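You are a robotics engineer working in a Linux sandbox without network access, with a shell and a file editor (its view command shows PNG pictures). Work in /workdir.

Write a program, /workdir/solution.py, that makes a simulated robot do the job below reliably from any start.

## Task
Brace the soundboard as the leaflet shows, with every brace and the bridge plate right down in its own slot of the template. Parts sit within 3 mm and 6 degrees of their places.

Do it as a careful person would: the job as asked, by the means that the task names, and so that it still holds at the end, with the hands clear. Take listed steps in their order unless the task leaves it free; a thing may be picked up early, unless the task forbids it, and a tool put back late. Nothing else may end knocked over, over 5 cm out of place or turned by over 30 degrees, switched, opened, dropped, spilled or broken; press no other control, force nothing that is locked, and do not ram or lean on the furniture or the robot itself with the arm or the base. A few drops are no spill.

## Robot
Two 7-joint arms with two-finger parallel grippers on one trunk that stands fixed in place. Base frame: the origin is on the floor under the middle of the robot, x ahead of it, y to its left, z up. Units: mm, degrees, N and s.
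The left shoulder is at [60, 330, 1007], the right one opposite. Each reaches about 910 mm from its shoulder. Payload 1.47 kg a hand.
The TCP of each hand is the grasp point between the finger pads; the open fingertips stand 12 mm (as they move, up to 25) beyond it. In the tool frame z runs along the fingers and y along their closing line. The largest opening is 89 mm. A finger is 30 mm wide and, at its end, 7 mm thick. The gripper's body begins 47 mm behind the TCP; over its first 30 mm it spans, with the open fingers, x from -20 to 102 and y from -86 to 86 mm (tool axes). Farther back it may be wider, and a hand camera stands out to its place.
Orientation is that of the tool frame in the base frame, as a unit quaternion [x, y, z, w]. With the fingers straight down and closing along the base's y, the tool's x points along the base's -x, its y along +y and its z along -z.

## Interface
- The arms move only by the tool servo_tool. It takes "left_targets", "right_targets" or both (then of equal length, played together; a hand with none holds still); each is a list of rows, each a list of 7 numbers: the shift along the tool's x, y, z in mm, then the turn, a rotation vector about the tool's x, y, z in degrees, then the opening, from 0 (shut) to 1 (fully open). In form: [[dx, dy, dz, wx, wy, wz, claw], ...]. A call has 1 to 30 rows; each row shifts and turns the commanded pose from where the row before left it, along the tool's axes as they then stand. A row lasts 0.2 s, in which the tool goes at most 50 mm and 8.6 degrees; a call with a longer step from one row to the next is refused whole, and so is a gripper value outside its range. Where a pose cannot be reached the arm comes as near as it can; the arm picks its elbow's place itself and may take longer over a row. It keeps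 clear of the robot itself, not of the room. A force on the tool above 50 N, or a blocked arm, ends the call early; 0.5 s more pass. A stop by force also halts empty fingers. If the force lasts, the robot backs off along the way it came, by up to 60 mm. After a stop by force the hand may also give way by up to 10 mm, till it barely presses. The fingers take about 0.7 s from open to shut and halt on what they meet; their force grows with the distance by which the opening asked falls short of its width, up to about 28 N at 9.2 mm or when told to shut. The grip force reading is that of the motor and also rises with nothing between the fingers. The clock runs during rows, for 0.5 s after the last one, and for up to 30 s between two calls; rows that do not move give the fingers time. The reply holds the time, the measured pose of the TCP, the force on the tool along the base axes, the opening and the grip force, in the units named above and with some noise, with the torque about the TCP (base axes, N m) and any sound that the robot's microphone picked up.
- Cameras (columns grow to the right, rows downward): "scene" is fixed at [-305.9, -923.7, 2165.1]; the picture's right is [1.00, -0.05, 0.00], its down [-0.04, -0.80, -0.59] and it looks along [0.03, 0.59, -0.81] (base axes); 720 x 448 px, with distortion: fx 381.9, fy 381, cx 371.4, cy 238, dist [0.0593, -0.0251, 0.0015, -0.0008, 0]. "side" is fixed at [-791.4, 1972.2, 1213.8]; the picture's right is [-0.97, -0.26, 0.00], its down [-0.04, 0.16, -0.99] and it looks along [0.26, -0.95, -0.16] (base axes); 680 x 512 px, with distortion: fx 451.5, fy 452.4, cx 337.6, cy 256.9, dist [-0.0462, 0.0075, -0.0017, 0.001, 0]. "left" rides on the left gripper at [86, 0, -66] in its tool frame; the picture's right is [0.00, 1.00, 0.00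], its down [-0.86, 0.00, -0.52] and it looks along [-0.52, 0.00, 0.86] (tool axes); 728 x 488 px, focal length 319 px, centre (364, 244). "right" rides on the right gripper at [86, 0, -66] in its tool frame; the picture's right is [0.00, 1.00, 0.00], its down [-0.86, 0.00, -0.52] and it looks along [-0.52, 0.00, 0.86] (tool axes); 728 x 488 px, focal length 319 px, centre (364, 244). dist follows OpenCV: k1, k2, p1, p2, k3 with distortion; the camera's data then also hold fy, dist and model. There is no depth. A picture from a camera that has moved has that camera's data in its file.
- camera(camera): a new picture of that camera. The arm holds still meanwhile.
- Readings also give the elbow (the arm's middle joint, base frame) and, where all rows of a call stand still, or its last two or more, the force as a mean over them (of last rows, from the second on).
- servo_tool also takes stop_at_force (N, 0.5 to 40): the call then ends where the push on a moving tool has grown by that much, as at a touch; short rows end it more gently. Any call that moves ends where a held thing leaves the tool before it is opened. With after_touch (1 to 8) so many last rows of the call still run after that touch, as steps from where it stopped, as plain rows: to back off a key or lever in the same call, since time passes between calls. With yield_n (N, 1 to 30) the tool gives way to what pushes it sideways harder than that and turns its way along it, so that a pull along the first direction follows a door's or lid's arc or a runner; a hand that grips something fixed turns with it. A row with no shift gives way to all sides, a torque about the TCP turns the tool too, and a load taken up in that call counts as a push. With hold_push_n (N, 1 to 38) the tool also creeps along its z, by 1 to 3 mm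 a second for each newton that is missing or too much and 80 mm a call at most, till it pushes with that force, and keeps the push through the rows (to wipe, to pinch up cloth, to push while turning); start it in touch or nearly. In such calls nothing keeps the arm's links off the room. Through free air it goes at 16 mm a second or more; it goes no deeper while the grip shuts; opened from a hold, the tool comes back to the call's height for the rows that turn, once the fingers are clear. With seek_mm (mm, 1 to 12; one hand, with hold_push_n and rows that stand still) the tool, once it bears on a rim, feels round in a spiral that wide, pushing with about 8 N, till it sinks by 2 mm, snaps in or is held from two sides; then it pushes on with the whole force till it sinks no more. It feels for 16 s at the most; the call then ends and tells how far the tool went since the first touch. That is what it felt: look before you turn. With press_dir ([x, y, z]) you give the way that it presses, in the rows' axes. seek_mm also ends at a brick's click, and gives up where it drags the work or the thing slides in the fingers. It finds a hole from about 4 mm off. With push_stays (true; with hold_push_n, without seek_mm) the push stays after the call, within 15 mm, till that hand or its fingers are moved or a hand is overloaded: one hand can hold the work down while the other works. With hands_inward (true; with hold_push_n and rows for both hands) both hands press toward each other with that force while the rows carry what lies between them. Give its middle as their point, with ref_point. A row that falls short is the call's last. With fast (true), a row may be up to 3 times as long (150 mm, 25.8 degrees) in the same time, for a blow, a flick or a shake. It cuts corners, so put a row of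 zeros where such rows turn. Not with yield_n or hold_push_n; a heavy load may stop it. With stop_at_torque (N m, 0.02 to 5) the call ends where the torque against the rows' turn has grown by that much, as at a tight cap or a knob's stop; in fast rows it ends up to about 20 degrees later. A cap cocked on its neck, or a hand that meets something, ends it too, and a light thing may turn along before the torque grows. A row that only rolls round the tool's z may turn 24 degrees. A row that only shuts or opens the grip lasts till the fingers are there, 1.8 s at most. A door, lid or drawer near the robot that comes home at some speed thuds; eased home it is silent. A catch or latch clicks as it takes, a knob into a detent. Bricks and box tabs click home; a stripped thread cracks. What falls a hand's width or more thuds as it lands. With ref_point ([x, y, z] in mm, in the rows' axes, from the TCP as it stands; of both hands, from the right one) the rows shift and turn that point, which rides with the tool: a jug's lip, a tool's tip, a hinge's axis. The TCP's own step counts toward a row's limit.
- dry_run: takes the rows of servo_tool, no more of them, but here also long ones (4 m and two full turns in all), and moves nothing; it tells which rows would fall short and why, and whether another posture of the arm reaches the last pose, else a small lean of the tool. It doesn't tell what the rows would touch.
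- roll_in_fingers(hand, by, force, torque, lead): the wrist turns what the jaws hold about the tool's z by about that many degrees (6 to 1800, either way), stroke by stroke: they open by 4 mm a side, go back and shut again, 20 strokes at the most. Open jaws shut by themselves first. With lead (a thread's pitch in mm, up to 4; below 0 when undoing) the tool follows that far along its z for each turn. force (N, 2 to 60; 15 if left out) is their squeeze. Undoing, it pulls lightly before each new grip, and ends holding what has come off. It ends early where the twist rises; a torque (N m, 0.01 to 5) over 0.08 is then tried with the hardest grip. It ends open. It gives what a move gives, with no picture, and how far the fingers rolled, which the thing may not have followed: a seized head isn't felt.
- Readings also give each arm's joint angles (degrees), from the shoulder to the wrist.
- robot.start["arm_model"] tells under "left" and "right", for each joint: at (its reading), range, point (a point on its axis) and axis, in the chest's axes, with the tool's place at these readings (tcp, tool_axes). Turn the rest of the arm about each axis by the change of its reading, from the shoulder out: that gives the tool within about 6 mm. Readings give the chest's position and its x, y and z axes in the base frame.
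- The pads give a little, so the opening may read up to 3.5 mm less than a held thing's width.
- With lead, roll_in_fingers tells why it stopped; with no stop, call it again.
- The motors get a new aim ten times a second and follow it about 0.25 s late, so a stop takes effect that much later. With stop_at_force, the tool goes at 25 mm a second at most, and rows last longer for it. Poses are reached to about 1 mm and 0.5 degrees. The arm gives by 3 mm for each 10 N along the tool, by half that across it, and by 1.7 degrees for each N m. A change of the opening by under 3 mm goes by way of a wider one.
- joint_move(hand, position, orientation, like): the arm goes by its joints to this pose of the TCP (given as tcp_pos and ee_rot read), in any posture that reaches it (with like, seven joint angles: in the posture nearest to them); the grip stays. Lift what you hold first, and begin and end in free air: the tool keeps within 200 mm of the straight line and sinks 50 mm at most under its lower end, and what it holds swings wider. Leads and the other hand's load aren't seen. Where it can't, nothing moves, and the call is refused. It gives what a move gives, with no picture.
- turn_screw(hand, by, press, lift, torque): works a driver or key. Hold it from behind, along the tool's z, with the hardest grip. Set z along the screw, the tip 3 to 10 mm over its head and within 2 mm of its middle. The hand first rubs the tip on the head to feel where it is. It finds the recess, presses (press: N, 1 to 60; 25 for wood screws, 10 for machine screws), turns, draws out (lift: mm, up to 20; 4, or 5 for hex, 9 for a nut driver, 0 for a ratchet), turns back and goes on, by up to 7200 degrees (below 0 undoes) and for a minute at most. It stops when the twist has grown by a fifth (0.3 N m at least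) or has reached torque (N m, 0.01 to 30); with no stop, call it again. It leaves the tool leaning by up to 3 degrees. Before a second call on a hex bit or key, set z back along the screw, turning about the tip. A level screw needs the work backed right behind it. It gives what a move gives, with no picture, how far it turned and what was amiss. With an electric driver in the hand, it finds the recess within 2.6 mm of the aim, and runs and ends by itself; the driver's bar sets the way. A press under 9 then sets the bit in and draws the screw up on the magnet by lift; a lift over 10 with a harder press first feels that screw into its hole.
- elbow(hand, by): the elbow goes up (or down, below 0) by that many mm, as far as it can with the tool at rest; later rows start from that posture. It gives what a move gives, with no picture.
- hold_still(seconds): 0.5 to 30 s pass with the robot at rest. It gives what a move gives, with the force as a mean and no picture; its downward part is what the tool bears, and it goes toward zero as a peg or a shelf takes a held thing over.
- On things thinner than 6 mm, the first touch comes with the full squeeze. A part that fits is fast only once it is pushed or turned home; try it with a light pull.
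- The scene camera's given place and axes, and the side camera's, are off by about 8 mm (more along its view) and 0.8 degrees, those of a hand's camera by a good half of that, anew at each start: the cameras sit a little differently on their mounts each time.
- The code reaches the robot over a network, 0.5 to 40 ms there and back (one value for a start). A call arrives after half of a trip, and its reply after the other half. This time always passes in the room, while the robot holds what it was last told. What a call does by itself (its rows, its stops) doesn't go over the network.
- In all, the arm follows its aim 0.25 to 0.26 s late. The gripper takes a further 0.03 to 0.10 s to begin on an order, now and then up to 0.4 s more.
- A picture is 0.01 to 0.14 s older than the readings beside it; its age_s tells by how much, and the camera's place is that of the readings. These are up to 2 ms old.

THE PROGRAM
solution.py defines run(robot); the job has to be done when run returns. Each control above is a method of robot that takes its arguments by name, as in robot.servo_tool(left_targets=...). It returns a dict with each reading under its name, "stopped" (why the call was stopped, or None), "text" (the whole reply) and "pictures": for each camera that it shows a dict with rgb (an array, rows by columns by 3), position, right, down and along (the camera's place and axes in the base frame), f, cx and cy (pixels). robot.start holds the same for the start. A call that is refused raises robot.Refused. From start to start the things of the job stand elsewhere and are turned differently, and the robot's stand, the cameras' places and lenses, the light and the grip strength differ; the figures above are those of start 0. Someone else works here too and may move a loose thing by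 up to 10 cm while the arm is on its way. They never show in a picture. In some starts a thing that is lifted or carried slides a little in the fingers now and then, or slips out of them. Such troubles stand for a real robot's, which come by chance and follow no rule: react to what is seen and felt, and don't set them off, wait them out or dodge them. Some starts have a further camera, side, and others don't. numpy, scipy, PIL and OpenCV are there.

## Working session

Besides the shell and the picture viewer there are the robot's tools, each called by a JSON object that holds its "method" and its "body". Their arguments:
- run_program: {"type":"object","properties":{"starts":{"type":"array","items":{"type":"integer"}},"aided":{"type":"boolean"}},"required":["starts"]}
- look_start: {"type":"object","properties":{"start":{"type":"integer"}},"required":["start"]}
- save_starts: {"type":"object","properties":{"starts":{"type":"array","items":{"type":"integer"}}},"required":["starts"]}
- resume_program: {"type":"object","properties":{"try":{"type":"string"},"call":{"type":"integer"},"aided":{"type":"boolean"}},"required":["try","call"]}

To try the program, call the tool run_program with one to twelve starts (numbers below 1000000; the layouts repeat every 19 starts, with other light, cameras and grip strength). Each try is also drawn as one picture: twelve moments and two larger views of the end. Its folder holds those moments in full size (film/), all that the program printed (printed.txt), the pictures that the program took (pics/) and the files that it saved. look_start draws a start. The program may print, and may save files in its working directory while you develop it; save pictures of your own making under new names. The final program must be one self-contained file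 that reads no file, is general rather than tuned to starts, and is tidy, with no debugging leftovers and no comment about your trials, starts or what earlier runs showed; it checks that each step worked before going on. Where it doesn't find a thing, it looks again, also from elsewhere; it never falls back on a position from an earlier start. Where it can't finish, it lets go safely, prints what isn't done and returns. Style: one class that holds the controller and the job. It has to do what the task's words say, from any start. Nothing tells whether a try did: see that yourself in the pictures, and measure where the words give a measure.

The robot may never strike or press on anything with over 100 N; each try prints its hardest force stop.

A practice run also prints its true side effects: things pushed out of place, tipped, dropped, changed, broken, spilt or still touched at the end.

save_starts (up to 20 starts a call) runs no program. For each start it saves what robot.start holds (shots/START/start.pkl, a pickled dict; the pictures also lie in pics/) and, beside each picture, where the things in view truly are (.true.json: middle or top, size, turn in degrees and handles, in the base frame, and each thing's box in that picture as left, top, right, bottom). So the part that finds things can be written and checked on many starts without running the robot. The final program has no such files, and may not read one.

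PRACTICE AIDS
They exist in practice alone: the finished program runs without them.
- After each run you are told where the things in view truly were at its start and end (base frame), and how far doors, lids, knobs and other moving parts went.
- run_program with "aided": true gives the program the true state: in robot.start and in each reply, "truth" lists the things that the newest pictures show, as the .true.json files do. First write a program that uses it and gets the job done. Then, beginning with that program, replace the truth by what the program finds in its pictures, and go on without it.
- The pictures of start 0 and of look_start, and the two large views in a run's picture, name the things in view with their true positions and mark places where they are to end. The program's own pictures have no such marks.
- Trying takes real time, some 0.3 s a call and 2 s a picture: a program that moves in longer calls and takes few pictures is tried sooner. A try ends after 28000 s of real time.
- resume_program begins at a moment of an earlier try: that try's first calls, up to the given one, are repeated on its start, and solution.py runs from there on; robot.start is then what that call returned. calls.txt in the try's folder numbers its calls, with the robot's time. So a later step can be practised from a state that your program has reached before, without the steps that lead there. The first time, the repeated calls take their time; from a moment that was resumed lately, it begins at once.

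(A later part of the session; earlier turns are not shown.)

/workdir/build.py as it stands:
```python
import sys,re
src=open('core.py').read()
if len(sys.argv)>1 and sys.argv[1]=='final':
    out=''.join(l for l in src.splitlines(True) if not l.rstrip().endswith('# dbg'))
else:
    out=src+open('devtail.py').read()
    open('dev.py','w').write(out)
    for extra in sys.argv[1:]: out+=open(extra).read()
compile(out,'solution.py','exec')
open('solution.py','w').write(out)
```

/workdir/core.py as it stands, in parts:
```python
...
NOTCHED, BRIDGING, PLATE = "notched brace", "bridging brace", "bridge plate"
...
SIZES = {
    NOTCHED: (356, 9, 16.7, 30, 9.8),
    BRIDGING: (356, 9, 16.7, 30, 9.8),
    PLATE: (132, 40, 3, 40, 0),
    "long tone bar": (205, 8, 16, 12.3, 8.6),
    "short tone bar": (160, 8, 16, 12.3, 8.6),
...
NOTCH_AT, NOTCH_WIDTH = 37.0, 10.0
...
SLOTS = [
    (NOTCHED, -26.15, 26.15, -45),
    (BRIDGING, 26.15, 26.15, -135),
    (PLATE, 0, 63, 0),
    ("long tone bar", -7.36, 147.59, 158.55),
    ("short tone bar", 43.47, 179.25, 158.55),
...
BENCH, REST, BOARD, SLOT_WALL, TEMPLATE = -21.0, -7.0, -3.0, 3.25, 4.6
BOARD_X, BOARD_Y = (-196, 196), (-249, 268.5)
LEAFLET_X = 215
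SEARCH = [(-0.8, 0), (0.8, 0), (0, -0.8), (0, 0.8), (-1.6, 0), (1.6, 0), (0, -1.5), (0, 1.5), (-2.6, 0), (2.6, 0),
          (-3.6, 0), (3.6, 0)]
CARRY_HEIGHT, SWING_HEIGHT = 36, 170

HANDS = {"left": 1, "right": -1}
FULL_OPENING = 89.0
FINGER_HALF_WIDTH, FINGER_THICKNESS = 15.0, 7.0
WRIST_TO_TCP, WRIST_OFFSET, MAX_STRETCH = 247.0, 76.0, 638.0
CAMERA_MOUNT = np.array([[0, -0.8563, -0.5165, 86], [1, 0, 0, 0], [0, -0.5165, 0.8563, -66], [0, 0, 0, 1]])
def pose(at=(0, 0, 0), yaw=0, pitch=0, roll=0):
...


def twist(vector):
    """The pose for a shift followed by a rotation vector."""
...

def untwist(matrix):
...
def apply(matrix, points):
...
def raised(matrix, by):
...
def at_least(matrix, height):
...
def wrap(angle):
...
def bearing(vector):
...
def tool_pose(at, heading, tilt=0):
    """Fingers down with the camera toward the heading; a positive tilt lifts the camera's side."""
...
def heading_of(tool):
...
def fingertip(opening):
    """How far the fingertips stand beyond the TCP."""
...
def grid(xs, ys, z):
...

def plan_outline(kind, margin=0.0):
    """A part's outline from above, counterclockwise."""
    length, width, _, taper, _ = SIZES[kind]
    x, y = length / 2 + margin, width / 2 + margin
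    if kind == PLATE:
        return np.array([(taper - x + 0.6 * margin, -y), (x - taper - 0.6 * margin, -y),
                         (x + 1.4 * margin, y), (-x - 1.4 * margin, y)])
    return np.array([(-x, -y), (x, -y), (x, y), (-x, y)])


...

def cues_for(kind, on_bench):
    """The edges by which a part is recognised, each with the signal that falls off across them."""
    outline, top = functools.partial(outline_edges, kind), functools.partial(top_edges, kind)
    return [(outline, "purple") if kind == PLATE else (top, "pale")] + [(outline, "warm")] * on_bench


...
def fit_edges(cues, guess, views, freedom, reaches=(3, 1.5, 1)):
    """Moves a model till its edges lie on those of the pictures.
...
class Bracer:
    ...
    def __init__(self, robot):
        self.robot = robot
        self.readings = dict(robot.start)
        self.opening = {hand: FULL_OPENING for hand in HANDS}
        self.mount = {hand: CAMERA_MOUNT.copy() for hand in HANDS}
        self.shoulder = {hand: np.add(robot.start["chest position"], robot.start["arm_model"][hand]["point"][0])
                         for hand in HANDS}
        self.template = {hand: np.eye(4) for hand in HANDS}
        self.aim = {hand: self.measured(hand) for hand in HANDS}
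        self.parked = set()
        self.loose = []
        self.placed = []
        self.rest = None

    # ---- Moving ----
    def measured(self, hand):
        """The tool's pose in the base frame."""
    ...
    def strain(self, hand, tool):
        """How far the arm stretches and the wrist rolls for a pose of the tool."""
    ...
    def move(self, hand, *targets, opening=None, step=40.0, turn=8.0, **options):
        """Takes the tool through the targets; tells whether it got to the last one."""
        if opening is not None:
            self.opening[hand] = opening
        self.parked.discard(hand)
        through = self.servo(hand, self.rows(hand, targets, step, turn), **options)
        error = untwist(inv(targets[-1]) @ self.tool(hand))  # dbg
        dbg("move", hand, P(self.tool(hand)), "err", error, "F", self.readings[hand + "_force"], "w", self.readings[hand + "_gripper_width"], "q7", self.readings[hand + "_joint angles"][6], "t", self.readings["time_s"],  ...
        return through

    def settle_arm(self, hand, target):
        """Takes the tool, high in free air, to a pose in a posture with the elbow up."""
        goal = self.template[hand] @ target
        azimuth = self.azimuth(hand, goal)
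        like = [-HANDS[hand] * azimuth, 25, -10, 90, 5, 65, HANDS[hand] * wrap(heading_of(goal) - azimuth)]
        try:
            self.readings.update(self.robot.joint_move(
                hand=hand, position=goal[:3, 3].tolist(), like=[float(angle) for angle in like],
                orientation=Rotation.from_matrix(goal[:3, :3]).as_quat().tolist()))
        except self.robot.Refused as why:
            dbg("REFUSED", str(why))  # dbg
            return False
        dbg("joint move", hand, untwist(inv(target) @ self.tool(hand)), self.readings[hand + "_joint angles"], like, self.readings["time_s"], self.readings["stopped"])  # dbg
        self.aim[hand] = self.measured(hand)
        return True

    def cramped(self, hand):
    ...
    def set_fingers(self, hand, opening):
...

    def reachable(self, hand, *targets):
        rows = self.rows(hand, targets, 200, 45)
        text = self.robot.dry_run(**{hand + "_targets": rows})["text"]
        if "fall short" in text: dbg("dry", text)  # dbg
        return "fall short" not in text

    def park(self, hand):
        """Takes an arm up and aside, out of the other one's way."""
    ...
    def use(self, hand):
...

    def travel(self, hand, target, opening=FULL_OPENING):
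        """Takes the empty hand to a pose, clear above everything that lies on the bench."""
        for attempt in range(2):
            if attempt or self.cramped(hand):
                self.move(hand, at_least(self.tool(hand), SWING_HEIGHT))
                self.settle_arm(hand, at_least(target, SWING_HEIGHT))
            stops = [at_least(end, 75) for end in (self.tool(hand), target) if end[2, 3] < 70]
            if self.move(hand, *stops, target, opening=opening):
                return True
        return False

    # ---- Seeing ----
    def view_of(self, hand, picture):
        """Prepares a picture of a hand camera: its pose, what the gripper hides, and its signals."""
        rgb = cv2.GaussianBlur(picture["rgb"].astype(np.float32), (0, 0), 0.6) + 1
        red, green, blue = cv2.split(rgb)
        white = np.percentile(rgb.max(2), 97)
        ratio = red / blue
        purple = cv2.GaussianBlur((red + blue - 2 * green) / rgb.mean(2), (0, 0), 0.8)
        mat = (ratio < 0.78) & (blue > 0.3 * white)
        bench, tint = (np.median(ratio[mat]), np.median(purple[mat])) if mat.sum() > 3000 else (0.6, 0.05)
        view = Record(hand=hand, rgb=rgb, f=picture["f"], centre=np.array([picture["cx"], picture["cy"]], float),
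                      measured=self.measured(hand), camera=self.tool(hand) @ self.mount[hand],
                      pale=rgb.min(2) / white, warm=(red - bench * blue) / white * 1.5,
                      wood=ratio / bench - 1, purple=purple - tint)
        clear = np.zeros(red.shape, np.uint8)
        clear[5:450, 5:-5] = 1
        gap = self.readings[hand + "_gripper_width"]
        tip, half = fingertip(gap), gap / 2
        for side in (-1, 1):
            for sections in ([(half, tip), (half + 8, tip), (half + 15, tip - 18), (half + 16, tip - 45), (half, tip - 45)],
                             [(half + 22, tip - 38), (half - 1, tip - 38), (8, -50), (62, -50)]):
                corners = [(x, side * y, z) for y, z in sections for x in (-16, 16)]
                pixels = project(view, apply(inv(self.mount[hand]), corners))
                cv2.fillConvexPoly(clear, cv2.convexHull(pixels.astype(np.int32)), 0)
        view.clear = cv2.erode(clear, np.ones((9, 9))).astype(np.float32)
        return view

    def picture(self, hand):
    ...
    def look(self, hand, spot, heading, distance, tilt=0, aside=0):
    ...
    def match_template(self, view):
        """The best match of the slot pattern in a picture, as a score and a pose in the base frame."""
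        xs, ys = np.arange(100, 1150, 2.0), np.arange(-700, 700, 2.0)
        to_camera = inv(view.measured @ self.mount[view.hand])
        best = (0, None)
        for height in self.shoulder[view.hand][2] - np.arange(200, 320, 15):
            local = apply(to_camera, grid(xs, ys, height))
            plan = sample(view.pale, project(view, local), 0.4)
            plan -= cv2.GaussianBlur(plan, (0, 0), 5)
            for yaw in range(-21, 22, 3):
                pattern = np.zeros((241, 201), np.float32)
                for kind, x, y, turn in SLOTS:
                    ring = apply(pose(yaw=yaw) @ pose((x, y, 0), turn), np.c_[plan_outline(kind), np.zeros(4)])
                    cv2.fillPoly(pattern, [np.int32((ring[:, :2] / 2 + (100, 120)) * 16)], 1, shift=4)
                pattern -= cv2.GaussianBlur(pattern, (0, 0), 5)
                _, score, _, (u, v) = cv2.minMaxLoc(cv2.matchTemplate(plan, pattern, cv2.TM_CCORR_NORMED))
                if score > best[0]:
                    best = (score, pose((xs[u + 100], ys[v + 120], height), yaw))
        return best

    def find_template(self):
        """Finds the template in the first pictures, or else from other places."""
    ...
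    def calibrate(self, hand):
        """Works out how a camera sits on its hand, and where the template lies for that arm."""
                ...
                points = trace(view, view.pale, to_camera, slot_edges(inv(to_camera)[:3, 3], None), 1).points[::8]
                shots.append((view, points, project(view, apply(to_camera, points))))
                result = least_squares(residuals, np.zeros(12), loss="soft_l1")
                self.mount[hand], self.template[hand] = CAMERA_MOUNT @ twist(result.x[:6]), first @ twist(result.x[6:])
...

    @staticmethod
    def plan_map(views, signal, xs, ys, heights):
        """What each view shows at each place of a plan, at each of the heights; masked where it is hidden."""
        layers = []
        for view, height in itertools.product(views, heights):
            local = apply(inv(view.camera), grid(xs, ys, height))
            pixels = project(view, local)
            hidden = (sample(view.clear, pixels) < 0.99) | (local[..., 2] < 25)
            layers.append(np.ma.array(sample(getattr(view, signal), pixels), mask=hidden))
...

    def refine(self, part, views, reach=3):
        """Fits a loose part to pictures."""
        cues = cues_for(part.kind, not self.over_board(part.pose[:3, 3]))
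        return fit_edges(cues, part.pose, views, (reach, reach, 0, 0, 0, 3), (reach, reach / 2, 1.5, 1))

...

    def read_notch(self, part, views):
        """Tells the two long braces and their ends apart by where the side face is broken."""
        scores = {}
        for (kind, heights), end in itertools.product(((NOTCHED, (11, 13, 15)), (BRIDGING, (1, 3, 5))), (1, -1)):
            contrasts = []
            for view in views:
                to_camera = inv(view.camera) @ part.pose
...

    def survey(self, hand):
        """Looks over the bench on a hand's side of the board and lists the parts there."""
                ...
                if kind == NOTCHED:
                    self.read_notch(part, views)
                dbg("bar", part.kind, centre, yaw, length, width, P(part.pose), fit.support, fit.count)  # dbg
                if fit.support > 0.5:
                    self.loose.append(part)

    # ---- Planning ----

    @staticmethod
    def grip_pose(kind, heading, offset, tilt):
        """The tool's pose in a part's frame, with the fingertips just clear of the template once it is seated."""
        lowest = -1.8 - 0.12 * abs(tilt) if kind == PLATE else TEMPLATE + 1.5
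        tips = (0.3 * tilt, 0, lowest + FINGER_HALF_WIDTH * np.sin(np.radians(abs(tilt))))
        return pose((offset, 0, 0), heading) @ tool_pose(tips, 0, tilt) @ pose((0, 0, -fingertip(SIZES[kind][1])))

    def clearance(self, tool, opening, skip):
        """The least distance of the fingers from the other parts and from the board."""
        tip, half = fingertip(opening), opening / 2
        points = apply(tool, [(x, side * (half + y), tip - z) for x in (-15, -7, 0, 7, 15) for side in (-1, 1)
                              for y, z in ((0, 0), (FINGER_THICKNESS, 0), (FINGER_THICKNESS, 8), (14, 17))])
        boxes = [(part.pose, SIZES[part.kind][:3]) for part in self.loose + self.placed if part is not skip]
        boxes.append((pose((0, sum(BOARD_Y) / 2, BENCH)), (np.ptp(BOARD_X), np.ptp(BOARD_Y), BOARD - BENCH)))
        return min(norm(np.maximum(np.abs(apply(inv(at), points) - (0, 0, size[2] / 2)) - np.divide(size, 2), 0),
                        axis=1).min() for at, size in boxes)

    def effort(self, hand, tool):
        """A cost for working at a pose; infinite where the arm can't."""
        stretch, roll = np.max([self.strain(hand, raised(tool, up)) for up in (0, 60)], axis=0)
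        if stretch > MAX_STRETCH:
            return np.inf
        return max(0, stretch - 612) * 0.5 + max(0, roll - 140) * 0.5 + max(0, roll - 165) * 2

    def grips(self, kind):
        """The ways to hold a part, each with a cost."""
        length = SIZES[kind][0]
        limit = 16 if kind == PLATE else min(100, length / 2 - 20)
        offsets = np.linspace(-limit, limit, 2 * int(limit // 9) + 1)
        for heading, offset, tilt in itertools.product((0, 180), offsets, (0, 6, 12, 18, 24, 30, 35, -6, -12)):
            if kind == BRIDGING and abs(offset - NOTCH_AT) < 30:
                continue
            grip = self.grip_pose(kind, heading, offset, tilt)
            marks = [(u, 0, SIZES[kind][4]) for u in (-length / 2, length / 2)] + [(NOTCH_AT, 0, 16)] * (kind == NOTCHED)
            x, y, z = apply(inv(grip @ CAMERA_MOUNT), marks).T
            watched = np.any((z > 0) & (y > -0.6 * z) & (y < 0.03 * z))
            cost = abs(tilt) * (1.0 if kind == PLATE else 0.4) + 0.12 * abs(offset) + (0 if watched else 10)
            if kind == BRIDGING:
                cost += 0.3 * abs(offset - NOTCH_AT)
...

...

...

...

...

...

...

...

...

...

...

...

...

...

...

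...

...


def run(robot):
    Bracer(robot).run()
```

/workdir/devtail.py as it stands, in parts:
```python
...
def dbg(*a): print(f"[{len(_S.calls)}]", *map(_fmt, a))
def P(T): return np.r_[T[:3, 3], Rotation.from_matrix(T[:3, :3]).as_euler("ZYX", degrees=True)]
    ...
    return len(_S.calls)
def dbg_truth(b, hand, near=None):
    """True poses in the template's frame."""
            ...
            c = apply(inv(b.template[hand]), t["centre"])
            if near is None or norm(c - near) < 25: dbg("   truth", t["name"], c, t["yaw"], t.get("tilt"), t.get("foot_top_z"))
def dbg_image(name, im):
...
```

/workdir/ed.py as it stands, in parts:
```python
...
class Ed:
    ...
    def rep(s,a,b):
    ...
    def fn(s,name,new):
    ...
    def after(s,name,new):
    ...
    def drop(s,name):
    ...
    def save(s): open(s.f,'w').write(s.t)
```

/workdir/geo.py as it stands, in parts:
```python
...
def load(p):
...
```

View /workdir/v/a.png

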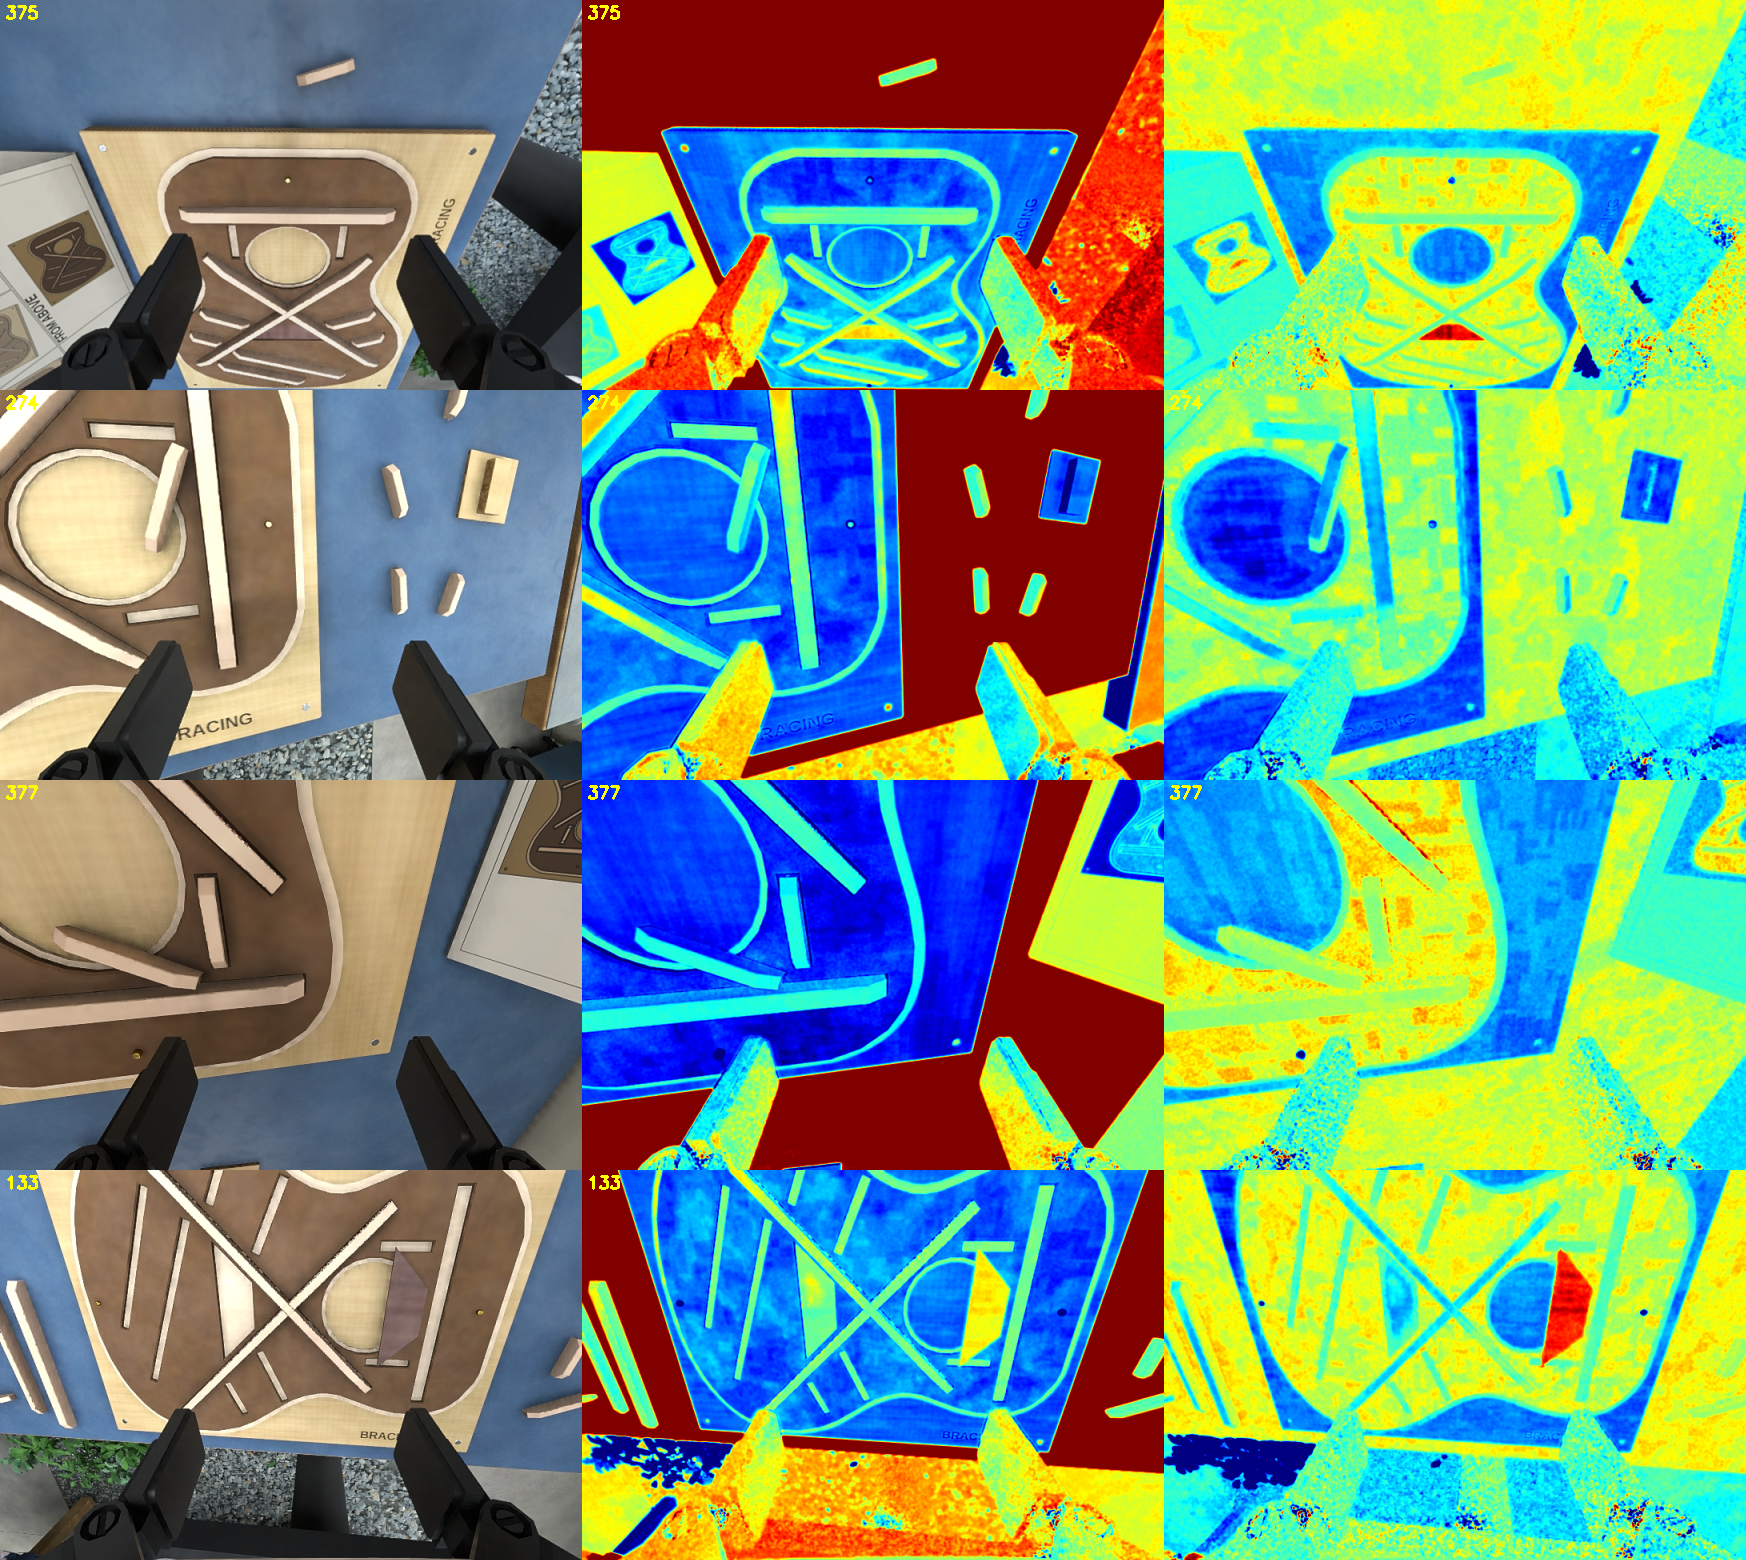

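```bash
cd /workdir && cp core.py core_v1.py && cat > e3.py <<'E'
from ed import Ed
e=Ed()
e.rep('CARRY_HEIGHT, SWING_HEIGHT = 36, 170\n','CARRY_HEIGHT, HANDOVER_HEIGHT, SWING_HEIGHT = 36, 75, 135\n')
e.rep('SEARCH = [','# Shifts along and across a slot at which a part that stays high is tried again.\nPROBES = [')
e.rep('WRIST_TO_TCP, WRIST_OFFSET, MAX_STRETCH = 247.0, 76.0, 638.0','WRIST_TO_TCP, WRIST_OFFSET, MIN_STRETCH, MAX_STRETCH = 247.0, 76.0, 300.0, 638.0')
e.after('plan_outline','''
def draw_outline(image, kind, at, margin, value):
    """Fills a part's outline in a plan with 2 mm to the pixel and the origin in its middle."""
    ring = apply(at, np.c_[plan_outline(kind, margin), np.zeros(4)])[:, :2]
    cv2.fillPoly(image, [np.int32((ring / 2 + np.array(image.shape[::-1]) // 2) * 16)], value, shift=4)


def quarter_turns(at):
    """By how many quarter turns about its length a part is off upright."""
    return round(np.degrees(np.arctan2(at[2, 1], at[2, 2])) / 90) % 4


def underside(kind, quarters):
    """The frame of the face that a part lies on after so many quarter turns, and its width and height then."""
    width, height = SIZES[kind][1:3]
    across, tall = (height, width) if quarters % 2 else (width, height)
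    return pose((0, 0, height / 2), roll=-90 * quarters) @ pose((0, 0, -tall / 2)), across, tall


def distance_to(part, points):
    """How far points are from a part's bounding box."""
    size = np.array(SIZES[part.kind][:3])
    return norm(np.maximum(np.abs(apply(inv(part.pose), points) - (0, 0, size[2] / 2)) - size / 2, 0), axis=-1)


def distance_to_board(points):
    low, high = np.array([BOARD_X, BOARD_Y, (BENCH, BOARD)]).T
    return norm(points - np.clip(points, low, high), axis=-1)


def on_board(points):
    return distance_to_board(np.asarray(points) * (1, 1, 0) + (0, 0, BOARD)) == 0
''')
e.after('bars','''
def best_matches(plan, kind, count):
    """The places where a plan, with 2 mm to the pixel, looks most like a part: column, row and yaw."""
    yaws = np.arange(0, 360, 6) if kind == PLATE else np.arange(0, 180, 2)
    scores = []
    for yaw in yaws:
        pattern = np.zeros((SIZES[kind][0] // 4 * 2 + 31,) * 2, np.float32)
        for margin, value in ((13, -0.3), (5, 0), (0, 1)):
            draw_outline(pattern, kind, pose(yaw=yaw), margin, value)
        scores.append(cv2.filter2D(plan, -1, pattern / pattern.clip(0).sum(), borderType=cv2.BORDER_CONSTANT))
    score, turn = np.max(scores, 0), np.argmax(scores, 0)
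    for _ in range(count):
        _, best, _, (u, v) = cv2.minMaxLoc(score)
        if best > 0.15:
            dbg("match", best, u, v, yaws[turn[v, u]])  # dbg
            yield u, v, yaws[turn[v, u]]
        cv2.circle(score, (u, v), 6 + SIZES[kind][0] // 12, 0, -1)
''')
e.fn('rows','''
    def rows(self, hand, targets, step, turn, level):
        """Rows that take the tool through the targets without passing the wrist's end stop.

        With level, the tool swings about the vertical, as a held part needs; else about its own axis.
        """
        here = self.aim[hand]
        facing = self.azimuth(hand, here) + HANDS[hand] * self.readings[hand + "_joint angles"][6]
        heading = facing + wrap(heading_of(here) - facing)
        rows = []
        for target in targets:
            start, target = here, self.template[hand] @ target
            azimuth = self.azimuth(hand, target)
            swing = wrap(heading_of(target) - heading)
            if abs(heading + swing - azimuth) > 190:
                swing -= 360 * np.sign(heading + swing - azimuth)
            lean = untwist(inv(start) @ pose(yaw=-swing) @ target if level else target @ pose(yaw=swing) @ inv(start))[3:]
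            shift = target[:3, 3] - start[:3, 3]
            count = int(np.ceil(max(norm(shift) / step, (abs(swing) + norm(lean)) / turn, 1)))
            for share in np.arange(1, count + 1) / count:
                leaning = twist(np.r_[0, 0, 0, share * lean])
                there = pose(yaw=share * swing) @ start @ leaning if level else leaning @ start @ pose(yaw=-share * swing)
                there[:3, 3] = start[:3, 3] + share * shift
                rows.append([*map(float, untwist(inv(here) @ there)), self.opening[hand] / FULL_OPENING])
                here = there
            heading += swing
        return rows
''')
e.rep('self.rows(hand, targets, step, turn), **options)','self.rows(hand, targets, step, turn, self.opening[hand] == 0), **options)')
e.fn('reachable','''
    def reachable(self, hand, *targets):
        """Tells whether the arm, from its present posture, can carry a part through the targets."""
        text = self.robot.dry_run(**{hand + "_targets": self.rows(hand, targets, 60, 25, True)[:30]})["text"]
        if "fall short" in text: dbg("dry", text)  # dbg
        return "fall short" not in text
''')
e.rep('''        """Takes the tool, high in free air, to a pose in a posture with the elbow up."""
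        goal = self.template[hand] @ target
''','''        """Takes the tool up and, by the joints, over a pose, into a posture with the elbow up."""
        if self.tool(hand)[2, 3] < SWING_HEIGHT - 5:
            self.move(hand, at_least(self.tool(hand), SWING_HEIGHT), step=25)
        goal = self.template[hand] @ at_least(target, SWING_HEIGHT)
''')
e.rep('''            dbg("REFUSED", str(why))  # dbg
            return False
''','''            dbg("REFUSED", str(why))  # dbg
            return
''')
e.rep('''        dbg("joint move", hand, untwist(inv(target) @ self.tool(hand)), self.readings[hand + "_joint angles"], like, self.readings["time_s"], self.readings["stopped"])  # dbg
        self.aim[hand] = self.measured(hand)
        return True
''','''        dbg("joint move", hand, untwist(inv(goal) @ self.measured(hand)), self.readings[hand + "_joint angles"], self.readings["time_s"], self.readings["stopped"])  # dbg
        self.aim[hand] = self.measured(hand)
''')
e.drop('cramped')
e.fn('travel','''
    def travel(self, hand, target, opening=FULL_OPENING):
        """Takes the empty hand to a pose, clear above everything that lies on the bench."""
        for attempt in range(2):
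            if attempt or abs(self.readings[hand + "_joint angles"][2]) > 50:
                self.settle_arm(hand, target)
            stops = [at_least(end, 75) for end in (self.tool(hand), target) if end[2, 3] < 70]
            if self.move(hand, *stops, target, opening=opening):
                return True
        return False
''')
e.rep('''                      wood=ratio / bench - 1, purple=purple - tint)
''','''                      wood=ratio / bench - 1, purple=purple - tint, tone=cv2.GaussianBlur(blue / green, (0, 0), 0.8))
''')
e.rep('''                    ring = apply(pose(yaw=yaw) @ pose((x, y, 0), turn), np.c_[plan_outline(kind), np.zeros(4)])
                    cv2.fillPoly(pattern, [np.int32((ring[:, :2] / 2 + (100, 120)) * 16)], 1, shift=4)
''','''                    draw_outline(pattern, kind, pose(yaw=yaw) @ pose((x, y, 0), turn), 0, 1)
''')
e.fn('refine','''
    @staticmethod
    def refine(part, views, reach=3):
        """Fits a loose part to pictures, keeping its height and its slope."""
        vertical = np.abs(part.pose[2, :3]) > 0.7
        freedom = np.r_[reach * ~vertical, 3 * vertical]
        return fit_edges(cues_for(part.kind, part.pose), part.pose, views, freedom, (reach, reach / 2, 1.5, 1))
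''')
e.drop('over_board')
e.fn('cues_for','''
def cues_for(kind, at):
    """The edges by which a part is recognised, each with the signal that falls off across them."""
    outline, top = functools.partial(outline_edges, kind), functools.partial(top_edges, kind)
    ends = apply(at, [(SIZES[kind][0] * share, 0, 0) for share in (-0.5, 0, 0.5)])
    return [(outline, "purple") if kind == PLATE else (top, "pale")] + [(outline, "warm")] * (not on_board(ends).any())
''')
e.rep('''    def read_notch(self, part, views):
        """Tells the two long braces and their ends apart by where the side face is broken."""
        scores = {}
        for (kind, heights), end in itertools.product(((NOTCHED, (11, 13, 15)), (BRIDGING, (1, 3, 5))), (1, -1)):
            contrasts = []
''','''    @staticmethod
    def read_notch(part, views, kinds):
        """Tells the two long braces and their ends apart by where the side face is broken."""
        scores = {}
        for kind, end in itertools.product(kinds, (1, -1)):
            contrasts, heights = [], (11, 13, 15) if kind == NOTCHED else (1, 3, 5)
''')
e.rep('self.read_notch(part, views)','self.read_notch(part, views, (NOTCHED, BRIDGING))')
e.rep('''                if fit.support > 0.5:
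                    self.loose.append(part)
''','''                if fit.support > 0.65:
                    self.loose.append(part)

    def views_around(self, spot, distance):
        """Four pictures of a spot from four sides."""
        hand = "left" if apply(self.template["left"], spot)[1] > 0 else "right"
        return [self.look(hand, spot, heading, distance, aside=side * 0.3 * distance)
                for heading, side in ((90, 1), (90, -1), (-90, 1), (-90, -1))]

    def matter(self, kind, views, xs, ys, heights):
        """For each height and place of a plan, whether all views show a part's colour there and no known part."""
        for view in views:
            tones = self.plan_map([view], "tone", np.arange(*BOARD_X, 8), np.arange(*BOARD_Y, 8), [0]).compressed()
            ground = np.median(tones) if len(tones) > 200 else 0
            own = view.purple > 0.04 if kind == PLATE else (view.pale > 0.52) & (view.tone > ground + 0.045)
            view.match = (own & (view.wood > 0.45)).astype(np.float32)
        layers = []
        for height in heights:
            places, votes = grid(xs, ys, height), self.plan_map(views, "match", xs, ys, [height])
            free = ~on_board(places) | (height > (BOARD if kind == PLATE else TEMPLATE))
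            for part in self.loose + self.placed:
                free &= distance_to(part, places) > 3
            layers.append(votes.min(0).filled(0) * (votes.count(0) > 1) * free)
        return np.float32(layers)

    def search(self, kind, spot):
        """Looks for a part that lies in any way near a spot, and lists it; tells whether it was found."""
        length = SIZES[kind][0]
        views = self.views_around(np.array([spot[0], spot[1], -5]), 230 + length / 4)
        xs, ys = (middle + np.arange(-150 - length / 2, 150 + length / 2, 2) for middle in spot[:2])
        heights = np.arange(BENCH + 3, 44, 2.5)
        matter = self.matter(kind, views, xs, ys, heights)
        dbg_image("search", matter.max(0) * 255)  # dbg
        layer, row, column = np.nonzero(matter > 0.5)
        points = np.c_[xs[column], ys[row], heights[layer]]
        fits = []
        for u, v, yaw in best_matches(cv2.GaussianBlur(matter.max(0), (0, 0), 1), kind, 3):
            along, across, height = apply(inv(pose((xs[u], ys[v], 0), yaw)), points).T
            member = (np.abs(along) < 0.45 * length) & (np.abs(across) < SIZES[kind][1] / 2 + 4)
            if member.sum() < 20:
                continue
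            slope, middle = np.polyfit(along[member], height[member], 1)
            for quarters, up in itertools.product((0,) if kind == PLATE else range(4), (-2, 3)):
                frame, _, tall = underside(kind, quarters)
                guess = (pose((xs[u], ys[v], middle + up), yaw, -np.degrees(np.arctan(slope)))
                         @ pose((0, 0, -tall)) @ inv(frame))
                fit = fit_edges(cues_for(kind, guess), guess, views, (5, 5, 5, 8, 4, 4), (6, 3, 1.5, 1))
                centre = apply(fit.pose, (0, 0, SIZES[kind][2] / 2))
                dbg("   guess", quarters, P(guess), P(fit.pose), fit.support, fit.count)  # dbg
                if centre[2] - tall / 2 > (BOARD if on_board(centre) else BENCH) - 3 and fit.count > length / 2:
                    fits.append(fit)
        best = max(fits, key=lambda f: f.support, default=None)
        dbg_truth(self, views[0].hand, None, kind)  # dbg
        if best is None or best.support < 0.6:
            dbg("NOT FOUND", kind, spot)  # dbg
            return False
        part = Record(kind=kind, pose=best.pose, views=views)
        if kind in (NOTCHED, BRIDGING):
            self.read_notch(part, views, [kind])
        dbg("FOUND", kind, P(part.pose), "centre", apply(part.pose, (0, 0, SIZES[kind][2] / 2)), best.support, best.count, [v.n for v in views])  # dbg
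        self.loose.append(part)
        return True

    def search_everywhere(self, kind):
        for hand in HANDS:
            self.survey(hand)
        spots = itertools.product((0, -330, 350, -170, 170, -470, 490), (-80, 80))
        return any(part.kind == kind for part in self.loose) or any(self.search(kind, (x, y)) for y, x in spots)

    @staticmethod
    def seated(kind, slot, views):
        """Tells whether the pictures show a part right down in its slot."""
        flat = kind == PLATE
        fit = fit_edges(cues_for(kind, slot), slot, views, (2, 2, 2, 0, 2, 2))
        ends = apply(inv(slot) @ fit.pose, [(SIZES[kind][0] * share, 0, 0) for share in (-0.5, 0.5)])
        dbg("seated?", kind, [v.n for v in views], untwist(inv(slot) @ fit.pose), "ends", ends[:, 2], fit.support, fit.count)  # dbg
        return (fit.support > (0.65 if flat else 0.8) and fit.count > 30 and abs(ends[:, 0].mean()) < 2.4
                and np.abs(ends[:, 1]).max() < 2 and ends[:, 2].max() < (4.2 if flat else 1.8))
''')
a=e.t.index('    # ---- Planning ----'); b=e.t.index('def run(robot):')
e.t=e.t[:a]+'''    # ---- Planning ----

    @staticmethod
    def grips(kind, quarters, offsets):
        """The ways to hold a part: the tool's pose in its frame, the width and depth of the hold, and a cost.

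        On a brace that stands upright, the fingertips stay just clear of the template once it is seated.
        """
        frame, across, tall = underside(kind, quarters)
        for heading, offset, tilt in itertools.product((0, 180), offsets, (0, 6, 12, 18, 24, 30, 35, -6, -12, -18)):
            if kind == BRIDGING and quarters == 0 and abs(offset - NOTCH_AT) < 30:
                continue
            lowest = -3.5 - 0.1 * abs(tilt) if kind == PLATE else 1 if quarters % 2 else TEMPLATE + 1.5
            tips = (0.3 * tilt, 0, lowest + FINGER_HALF_WIDTH * np.sin(np.radians(abs(tilt))))
            tool = frame @ pose((offset, 0, 0), heading) @ tool_pose(tips, 0, tilt) @ pose((0, 0, -fingertip(across)))
            cost = abs(tilt) * (0.4 if tall > 14 else 1) + abs(offset) * (0.3 if kind == BRIDGING else 0.12)
            yield tool, across, tall - lowest, cost

    def clearance(self, tool, opening, skip):
        """The least distance of the fingers from the other parts and from the board."""
        tip, half = fingertip(opening), opening / 2
        points = apply(tool, [(x, side * (half + y), tip - z) for x in (-15, -7, 0, 7, 15) for side in (-1, 1)
                              for y, z in ((0, 0), (FINGER_THICKNESS, 0), (FINGER_THICKNESS, 8), (14, 17))])
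        others = [distance_to(part, points) for part in self.loose + self.placed if part is not skip]
        return np.min(others + [distance_to_board(points)])

    def effort(self, hand, tool):
        """A cost for working at a pose; infinite where the arm can't."""
        stretches, rolls = zip(*(self.strain(hand, raised(tool, up)) for up in (0, 60)))
        if max(stretches) > MAX_STRETCH:
            return np.inf
        failures = sum(other == hand and norm(untwist(inv(tool) @ at)) < 15 for other, at in self.failed)
        return (max(0, max(stretches) - 612) * 0.5 + max(0, MIN_STRETCH - min(stretches)) * 0.3
                + max(0, rolls[0] - 140) * 0.5 + max(0, rolls[0] - 165) * 2 + 30 * failures)

    def transfers(self, part, quarters, goals, hands=tuple(HANDS), offsets=None):
        """The ways for one hand to take a part to one of the goals, the cheapest first."""
        if offsets is None:
            limit = 16 if part.kind == PLATE else min(100, SIZES[part.kind][0] / 2 - 14)
            offsets = np.linspace(-limit, limit, 2 * int(limit // 9) + 1)
        jobs = []
        for (grip, width, depth, cost), hand in itertools.product(self.grips(part.kind, quarters, offsets), hands):
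            taking = self.effort(hand, part.pose @ grip)
            for goal in goals if taking < np.inf else ():
                swing = abs(wrap(heading_of(goal @ grip) - heading_of(part.pose @ grip)))
                total = cost + taking + self.effort(hand, goal @ grip) + 0.01 * swing
                if total < np.inf:
                    jobs.append(Record(part=part, hand=hand, grip=grip, width=width, depth=depth, goal=goal, cost=total))
        jobs = sorted(jobs, key=lambda job: job.cost)[:120]
        for job in jobs:
            room = min(self.clearance(at @ job.grip, job.width + 8, part) for at in (part.pose, job.goal))
            job.cost += 12 * max(0, 3 - room)
        return sorted(jobs, key=lambda job: job.cost)

    def handovers(self, part, goals):
        """The ways for one hand to pick up a brace from its side and for the other to take it over upright."""
        length, quarters = SIZES[part.kind][0], quarter_turns(part.pose)
        up = 2 - quarters
        middle = apply(inv(self.template["left"]), (self.shoulder["left"] + self.shoulder["right"]) / 2) + (460, 0, 0)
        place = (min(middle[0], LEAFLET_X - 10 - length / 2), middle[1], HANDOVER_HEIGHT)
        offsets = np.arange(21, min(length / 2, 70), 12)
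        for (giver, taker), yaw, end in itertools.product(itertools.permutations(HANDS), (0, -25, 25), (1, -1)):
            held = Record(kind=part.kind, pose=pose(place, yaw + (0 if up == HANDS[giver] else 180), roll=45 * up))
            firsts = self.transfers(part, quarters, [held.pose], [giver], end * offsets)
            seconds = self.transfers(held, 0, goals, [taker], -end * offsets) if firsts else []
            for first, second in itertools.product(firsts[:8], seconds[:8]):
                axis = [(0, 0, 15), (0, 0, -30)]
                if np.min(end * (apply(first.grip, axis) - apply(second.grip, axis))[:, 0]) > 41:
                    yield first, second

    @staticmethod
    def relay_spots(kind):
        """Flat, free places on the board's margin that both hands can reach."""
        length = SIZES[kind][0]
        spots = [(-175, -100, 90)] if length < 240 else []
        if length < 100:
            spots += [(-168, -35, 90), (-162, -35, 55), (-162, -35, 125)]
        return [pose((x, y, BOARD), yaw + turn) for x, y, yaw in spots for turn in (0, 180)]

    def plans(self, part, goals):
        quarters = quarter_turns(part.pose)
        if quarters % 2:
            return list(self.handovers(part, goals))
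        return [(job,) for job in self.transfers(part, 0, goals)[:6]] if quarters == 0 else []

    def choose(self, kind, slot):
        """The jobs that next bring a part of this kind to the slot, or to a relay spot on the way there."""
        goals = [slot] if kind in (NOTCHED, BRIDGING, PLATE) else [slot, slot @ pose(yaw=180)]
        parts = [part for part in self.loose if part.kind == kind]
        parts = [part for part in parts if on_board(part.pose[:3, 3])] or parts
        options = [(sum(job.cost for job in jobs), jobs) for part in parts for jobs in self.plans(part, goals)]
        if min((cost for cost, _ in options), default=np.inf) > 45:
            for spot in self.relay_spots(kind):
                onward = self.transfers(Record(kind=kind, pose=spot), 0, goals)
                options += [(sum(job.cost for job in jobs) + onward[0].cost + 35, jobs)
                            for part in parts if onward for jobs in self.plans(part, [spot])]
        for job in min(options, key=lambda option: option[0], default=(0, ()))[1]: dbg("plan", kind, job.hand, "cost", job.cost, "from", P(job.part.pose), "to", P(job.goal), "grip", P(job.grip))  # dbg
        return min(options, key=lambda option: option[0], default=(0, None))[1]

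    @staticmethod
    def route(job):
        """The tool's way from the part to above its goal; it keeps the part's ends away from the leaflet."""
        half = SIZES[job.part.kind][0] / 2
        sag = np.abs(job.part.pose[2, 0]) * half
        start = at_least(raised(job.part.pose, 20), CARRY_HEIGHT + sag)
        back = pose((min(0, LEAFLET_X - half - abs(job.grip[0, 3]) - start[0, 3]), 0, 0)) @ start
        return [at @ job.grip for at in (start, back, at_least(job.goal, CARRY_HEIGHT))]

    # ---- Handling ----

    def holds(self, job):
        return -4 < self.readings[job.hand + "_gripper_width"] - job.width < 1.5

    def grasp(self, job, approach, opening):
        """Brings the open fingers over the part and shuts them; tells whether they hold it."""
        hand, target = job.hand, job.part.pose @ job.grip
        self.move(hand, approach, opening=opening, step=8)
        self.move(hand, target, step=3, stop_at_force=5)
        if norm(self.tool(hand)[:3, 3] - target[:3, 3]) < job.depth - 1.5:
            self.set_fingers(hand, 0)
            x, _, z, _, pitch, _ = untwist(inv(target) @ self.tool(hand))
            dbg("gripped", self.readings[hand + "_gripper_width"], self.readings[hand + "_grasp_force"], self.readings[hand + "_force"], "rel", untwist(inv(target) @ self.tool(hand)))  # dbg
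            if self.holds(job):
                job.grip = job.grip @ twist((x, 0, z, 0, pitch, 0))
                return True
            self.set_fingers(hand, opening)
        dbg("GRASP FAILED", untwist(inv(target) @ self.tool(hand)), self.readings[hand + "_gripper_width"], self.readings["text"][-300:])  # dbg
        self.move(hand, approach, step=8)
        return False

    def take(self, job):
        """Checks that the way is in reach and that the part still lies where it was seen, then grips it."""
        hand, part = job.hand, job.part
        self.use(hand)
        hover = raised(part.pose @ job.grip, 60)
        way = [part.pose @ job.grip, *self.route(job), job.goal @ job.grip]
        if not (self.travel(hand, hover) and self.reachable(hand, *way)):
            self.settle_arm(hand, hover)
            if not (self.move(hand, hover) and self.reachable(hand, *way)):
                return False
        view = self.picture(hand)
        fresh = self.refine(part, [view])
        dbg("fresh", view.n, untwist(inv(part.pose) @ fresh.pose), fresh.support, fresh.count)  # dbg
        if fresh.support < 0.55 or fresh.count < 12:
            dbg("NOT THERE")  # dbg
            return False
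        part.pose = self.refine(Record(kind=part.kind, pose=fresh.pose), [view] + part.views).pose
        return self.grasp(job, raised(part.pose @ job.grip, 24), job.width + 10)

    def carry(self, job):
        """Lifts the part and brings it over its goal, or else back; tells whether it is still held."""
        hand, way = job.hand, self.route(job)
        self.move(hand, way[0], step=12)
        if self.holds(job) and not self.move(hand, *way[1:], step=22, turn=6) and self.holds(job):
            self.failed.append((hand, job.part.pose @ job.grip))
            self.settle_arm(hand, way[-1])
            if not self.move(hand, way[-1], step=22, turn=6) and self.holds(job):
                job.goal = job.part.pose
                if not self.move(hand, *way[1::-1], step=22, turn=6) and self.holds(job):
                    raise RuntimeError(f"the {hand} arm is stuck")
        return self.holds(job)

    def hand_over(self, first, second):
        """Has the other hand take the part out of the one that holds it."""
        second.part.pose = self.tool(first.hand) @ inv(first.grip)
        target, opening = second.part.pose @ second.grip, second.width + 18
        self.travel(second.hand, target @ pose((0, 0, -80)), opening)
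        if not (self.holds(first) and self.grasp(second, target @ pose((0, 0, -25)), opening)):
            self.move(second.hand, target @ pose((0, 0, -80)))
            self.park(second.hand)
            return False
        self.set_fingers(first.hand, first.width + 12)
        self.move(first.hand, self.tool(first.hand) @ pose((0, 0, -70)), step=15)
        self.park(first.hand)
        return True

    def press(self, job, offset, entry):
        """Lowers the part at an offset from its goal till it bears; gives the height at which it stays."""
        hand, target = job.hand, job.goal @ pose((*offset, 0)) @ job.grip
        height = self.tool(hand)[2, 3] - target[2, 3]
        lift = min(entry, height + 2)
        self.move(hand, raised(self.tool(hand), lift - height), raised(target, lift), raised(target, -3),
                  step=1.2, stop_at_force=8)
        dbg("touch", offset, self.tool(hand)[2, 3] - target[2, 3], untwist(inv(job.goal) @ self.tool(hand) @ inv(job.grip)), self.readings[hand + "_force"], self.readings[hand + "_ft_torque"])  # dbg
        return self.tool(hand)[2, 3] - target[2, 3]

    def set_down(self, job, in_slot):
        """Lowers the part, feels for the way into its slot if it stays high, and lets go."""
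        hand, kind = job.hand, job.part.kind
        entry = 22 if kind in (BRIDGING, PLATE) else 11
        self.move(hand, raised(job.goal @ job.grip, entry), step=6, stop_at_force=8)
        best, probes = np.zeros(2), iter(PROBES if in_slot and kind != PLATE else ())
        lowest = height = self.press(job, best, entry)
        while height > 1 and self.holds(job) and (probe := next(probes, None)):
            height = self.press(job, best + probe, entry)
            if height < lowest - 1.2:
                best, lowest, probes = best + probe, height, iter(PROBES)
        if height > lowest + 0.5:
            self.press(job, best, entry)
        self.set_fingers(hand, job.width + 8)
        self.move(hand, raised(self.tool(hand), 30), step=8)

    def rub_home(self, job, start):
        """Pushes the plate along and down into its slot with the shut fingers; tells whether it is down."""
        hand = job.hand
        touch = raised(job.grip, job.depth) @ pose((0, 0, fingertip(job.width) - fingertip(0)))
        self.use(hand)
        self.travel(hand, raised(start @ touch, 45), 0)
        self.move(hand, raised(start @ touch, 6), step=8)
        self.move(hand, raised(start @ touch, -1.5), step=1.2, stop_at_force=10)
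        shifts = ((0, 0), (1.5, 0), (0, 1.5), (-1.5, 0), (0, -1.5), (0, 0))
        self.move(hand, *[job.goal @ pose((*shift, -1.5)) @ touch for shift in shifts], step=1.2, turn=1)
        height = self.tool(hand)[2, 3] - (job.goal @ touch)[2, 3]
        dbg("rub", height, self.readings[hand + "_force"], self.readings[hand + "_gripper_width"])  # dbg
        self.move(hand, raised(self.tool(hand), 30), step=8)
        return height < 1.5

    def inspect(self, hand, kind, slot):
        """Looks from two sides whether a part is right down in its slot."""
        along = bearing(slot[:2, 0])
        heading = min((along, along + 180), key=lambda h: abs(wrap(h - heading_of(self.tool(hand)))))
        distance = 130 + 0.3 * SIZES[kind][0]
        views = [self.look(hand, slot[:3, 3], heading, distance, aside=side * 0.3 * distance) for side in (-1, 1)]
        dbg_truth(self, hand, slot[:3, 3])  # dbg
        return self.seated(kind, slot, views)

    def let_go(self, hand):
        """Sets down whatever the hand holds, right where it is."""
        if self.opening[hand] == 0 and self.readings[hand + "_gripper_width"] > 3:
            here = self.tool(hand)
            self.move(hand, raised(here, BENCH + 25 - here[2, 3]), step=3, stop_at_force=5)
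            self.set_fingers(hand, self.readings[hand + "_gripper_width"] + 10)
            self.move(hand, raised(self.tool(hand), 40), step=8)

    # ---- The job ----

    def attempt(self, jobs, slot):
        """Carries out a plan. Gives the job with which it ended, and the pose in which it left the part."""
        job = jobs[0]
        gap = untwist(inv(slot) @ job.part.pose)
        if job.part.kind == PLATE and norm(gap[:2]) < 12 and gap[2] < 5.5 and norm(gap[3:]) < 12:
            job.goal = slot
            return job, slot if self.rub_home(job, job.part.pose) else None
        if not self.take(job):
            self.failed.append((job.hand, job.part.pose @ job.grip))
            return job, None
        held = self.carry(job)
        if held and len(jobs) > 1 and job.goal is not job.part.pose:
            if self.hand_over(*jobs):
                job = jobs[1]
            else:
                self.failed.append((jobs[1].hand, jobs[1].part.pose @ jobs[1].grip))
                job.part.pose, job.goal = job.goal, job.part.pose
            held = self.carry(job)
        if not held:
            dbg("LOST", (self.tool(job.hand) @ inv(job.grip))[:3, 3])  # dbg
            return job, None
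        in_slot = norm(job.goal[:3, 3] - slot[:3, 3]) < 1
        self.set_down(job, in_slot)
        if in_slot and job.part.kind == PLATE and not self.rub_home(job, slot):
            return job, None
        return job, job.goal

    def fill(self, kind, slot):
        """Brings a part into a slot, seeking it anew whenever it isn't where it should be."""
        for _ in range(10):
            jobs = self.choose(kind, slot)
            if jobs is None:
                self.loose = [part for part in self.loose if part.kind != kind]
                if not self.search_everywhere(kind):
                    raise RuntimeError(f"no {kind} was found")
                continue
            self.loose = [part for part in self.loose if part is not jobs[0].part]
            job, left_at = self.attempt(jobs, slot)
            spot = (self.tool(job.hand) @ inv(job.grip))[:3, 3]
            if left_at is not None and norm(left_at[:3, 3] - slot[:3, 3]) > 1:
                self.loose.append(Record(kind=kind, pose=left_at, views=[]))
            elif left_at is not None and self.inspect(job.hand, kind, slot):
                self.placed.append(Record(kind=kind, pose=slot, hand=job.hand))
                return
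            elif not self.search(kind, spot):
                self.search_everywhere(kind)
        raise RuntimeError(f"the {kind} could not be set")

    def review(self):
        """Looks over the whole board and strikes off the parts that are not down in their slots."""
        views = self.views_around(np.array([0.0, 15, 0]), 270)
        amiss = [part for part in self.placed
                 if not (self.seated(part.kind, part.pose, views) or self.inspect(part.hand, part.kind, part.pose))]
        self.placed = [part for part in self.placed if all(part is not other for other in amiss)]
        for part in amiss:
            self.search(part.kind, part.pose[:3, 3])

    def open_slots(self):
        slots = [(kind, pose((x, y, 0), yaw)) for kind, x, y, yaw in SLOTS]
        return [(kind, slot) for kind, slot in slots if not any(np.allclose(slot, part.pose) for part in self.placed)]

    def run(self):
        try:
            self.find_template()
            for hand in ("right", "left"):
                self.calibrate(hand)
                self.survey(hand)
            for _ in range(3):
                for kind, slot in self.open_slots():
                    dbg("=====", kind)  # dbg
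                    self.fill(kind, slot)
                self.review()
                if not self.open_slots():
                    break
        except (RuntimeError, self.robot.Refused) as trouble:
            print("Stopped:", trouble)
            for hand in HANDS:
                self.let_go(hand)
        for hand in HANDS:
            self.park(hand)
        missing = [kind for kind, _ in self.open_slots()]
        print("Not set: " + ", ".join(missing) if missing else "All the parts are down in their slots.")


'''+e.t[b:]
e.rep('''        self.rest = None
''','''        self.failed = []
''')
e.save()
s=open('devtail.py').read()
s=s.replace('def dbg_truth(b, hand, near=None):','def dbg_truth(b, hand, near=None, kind=None):').replace('if near is None or norm(c - near) < 25:','if (near is None or norm(c - near) < 25) and kind in (None, t["name"]):')
open('devtail.py','w').write(s)
E
python3 e3.py && python3 build.py && python3 -c "
import pickle,numpy as np
b=pickle.load(open('boards.pkl','rb'))
print(b if not isinstance(b,dict) else {k:np.round(np.ravel(v)[:4] if np.size(v)!=16 else v[:3,3]) for k,v in b.items()})"; python3 -m pyflakes core.py 2>&1 | grep -v "dbg\|'P'" | head
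```

```text
{0: array([666.,  70.]), 1: array([616.,  26.]), 2: array([672., -30.]), 3: array([622.,  14.]), 4: array([620., -30.]), 5: array([682., -76.]), 6: array([664., -28.]), 7: array([616.,  76.]), 8: array([ 564., -124.]), 9: array([662.,  26.]), 10: array([674., -76.]), 11: array([668., -28.]), 12: array([ 674., -132.]), 13: array([420., -74.]), 14: array([666., -76.]), 15: array([678., -86.]), 16: array([616.,  20.]), 17: array([ 616., -128.]), 18: array([620., -88.])}
python3.13: No module named pyflakes
```

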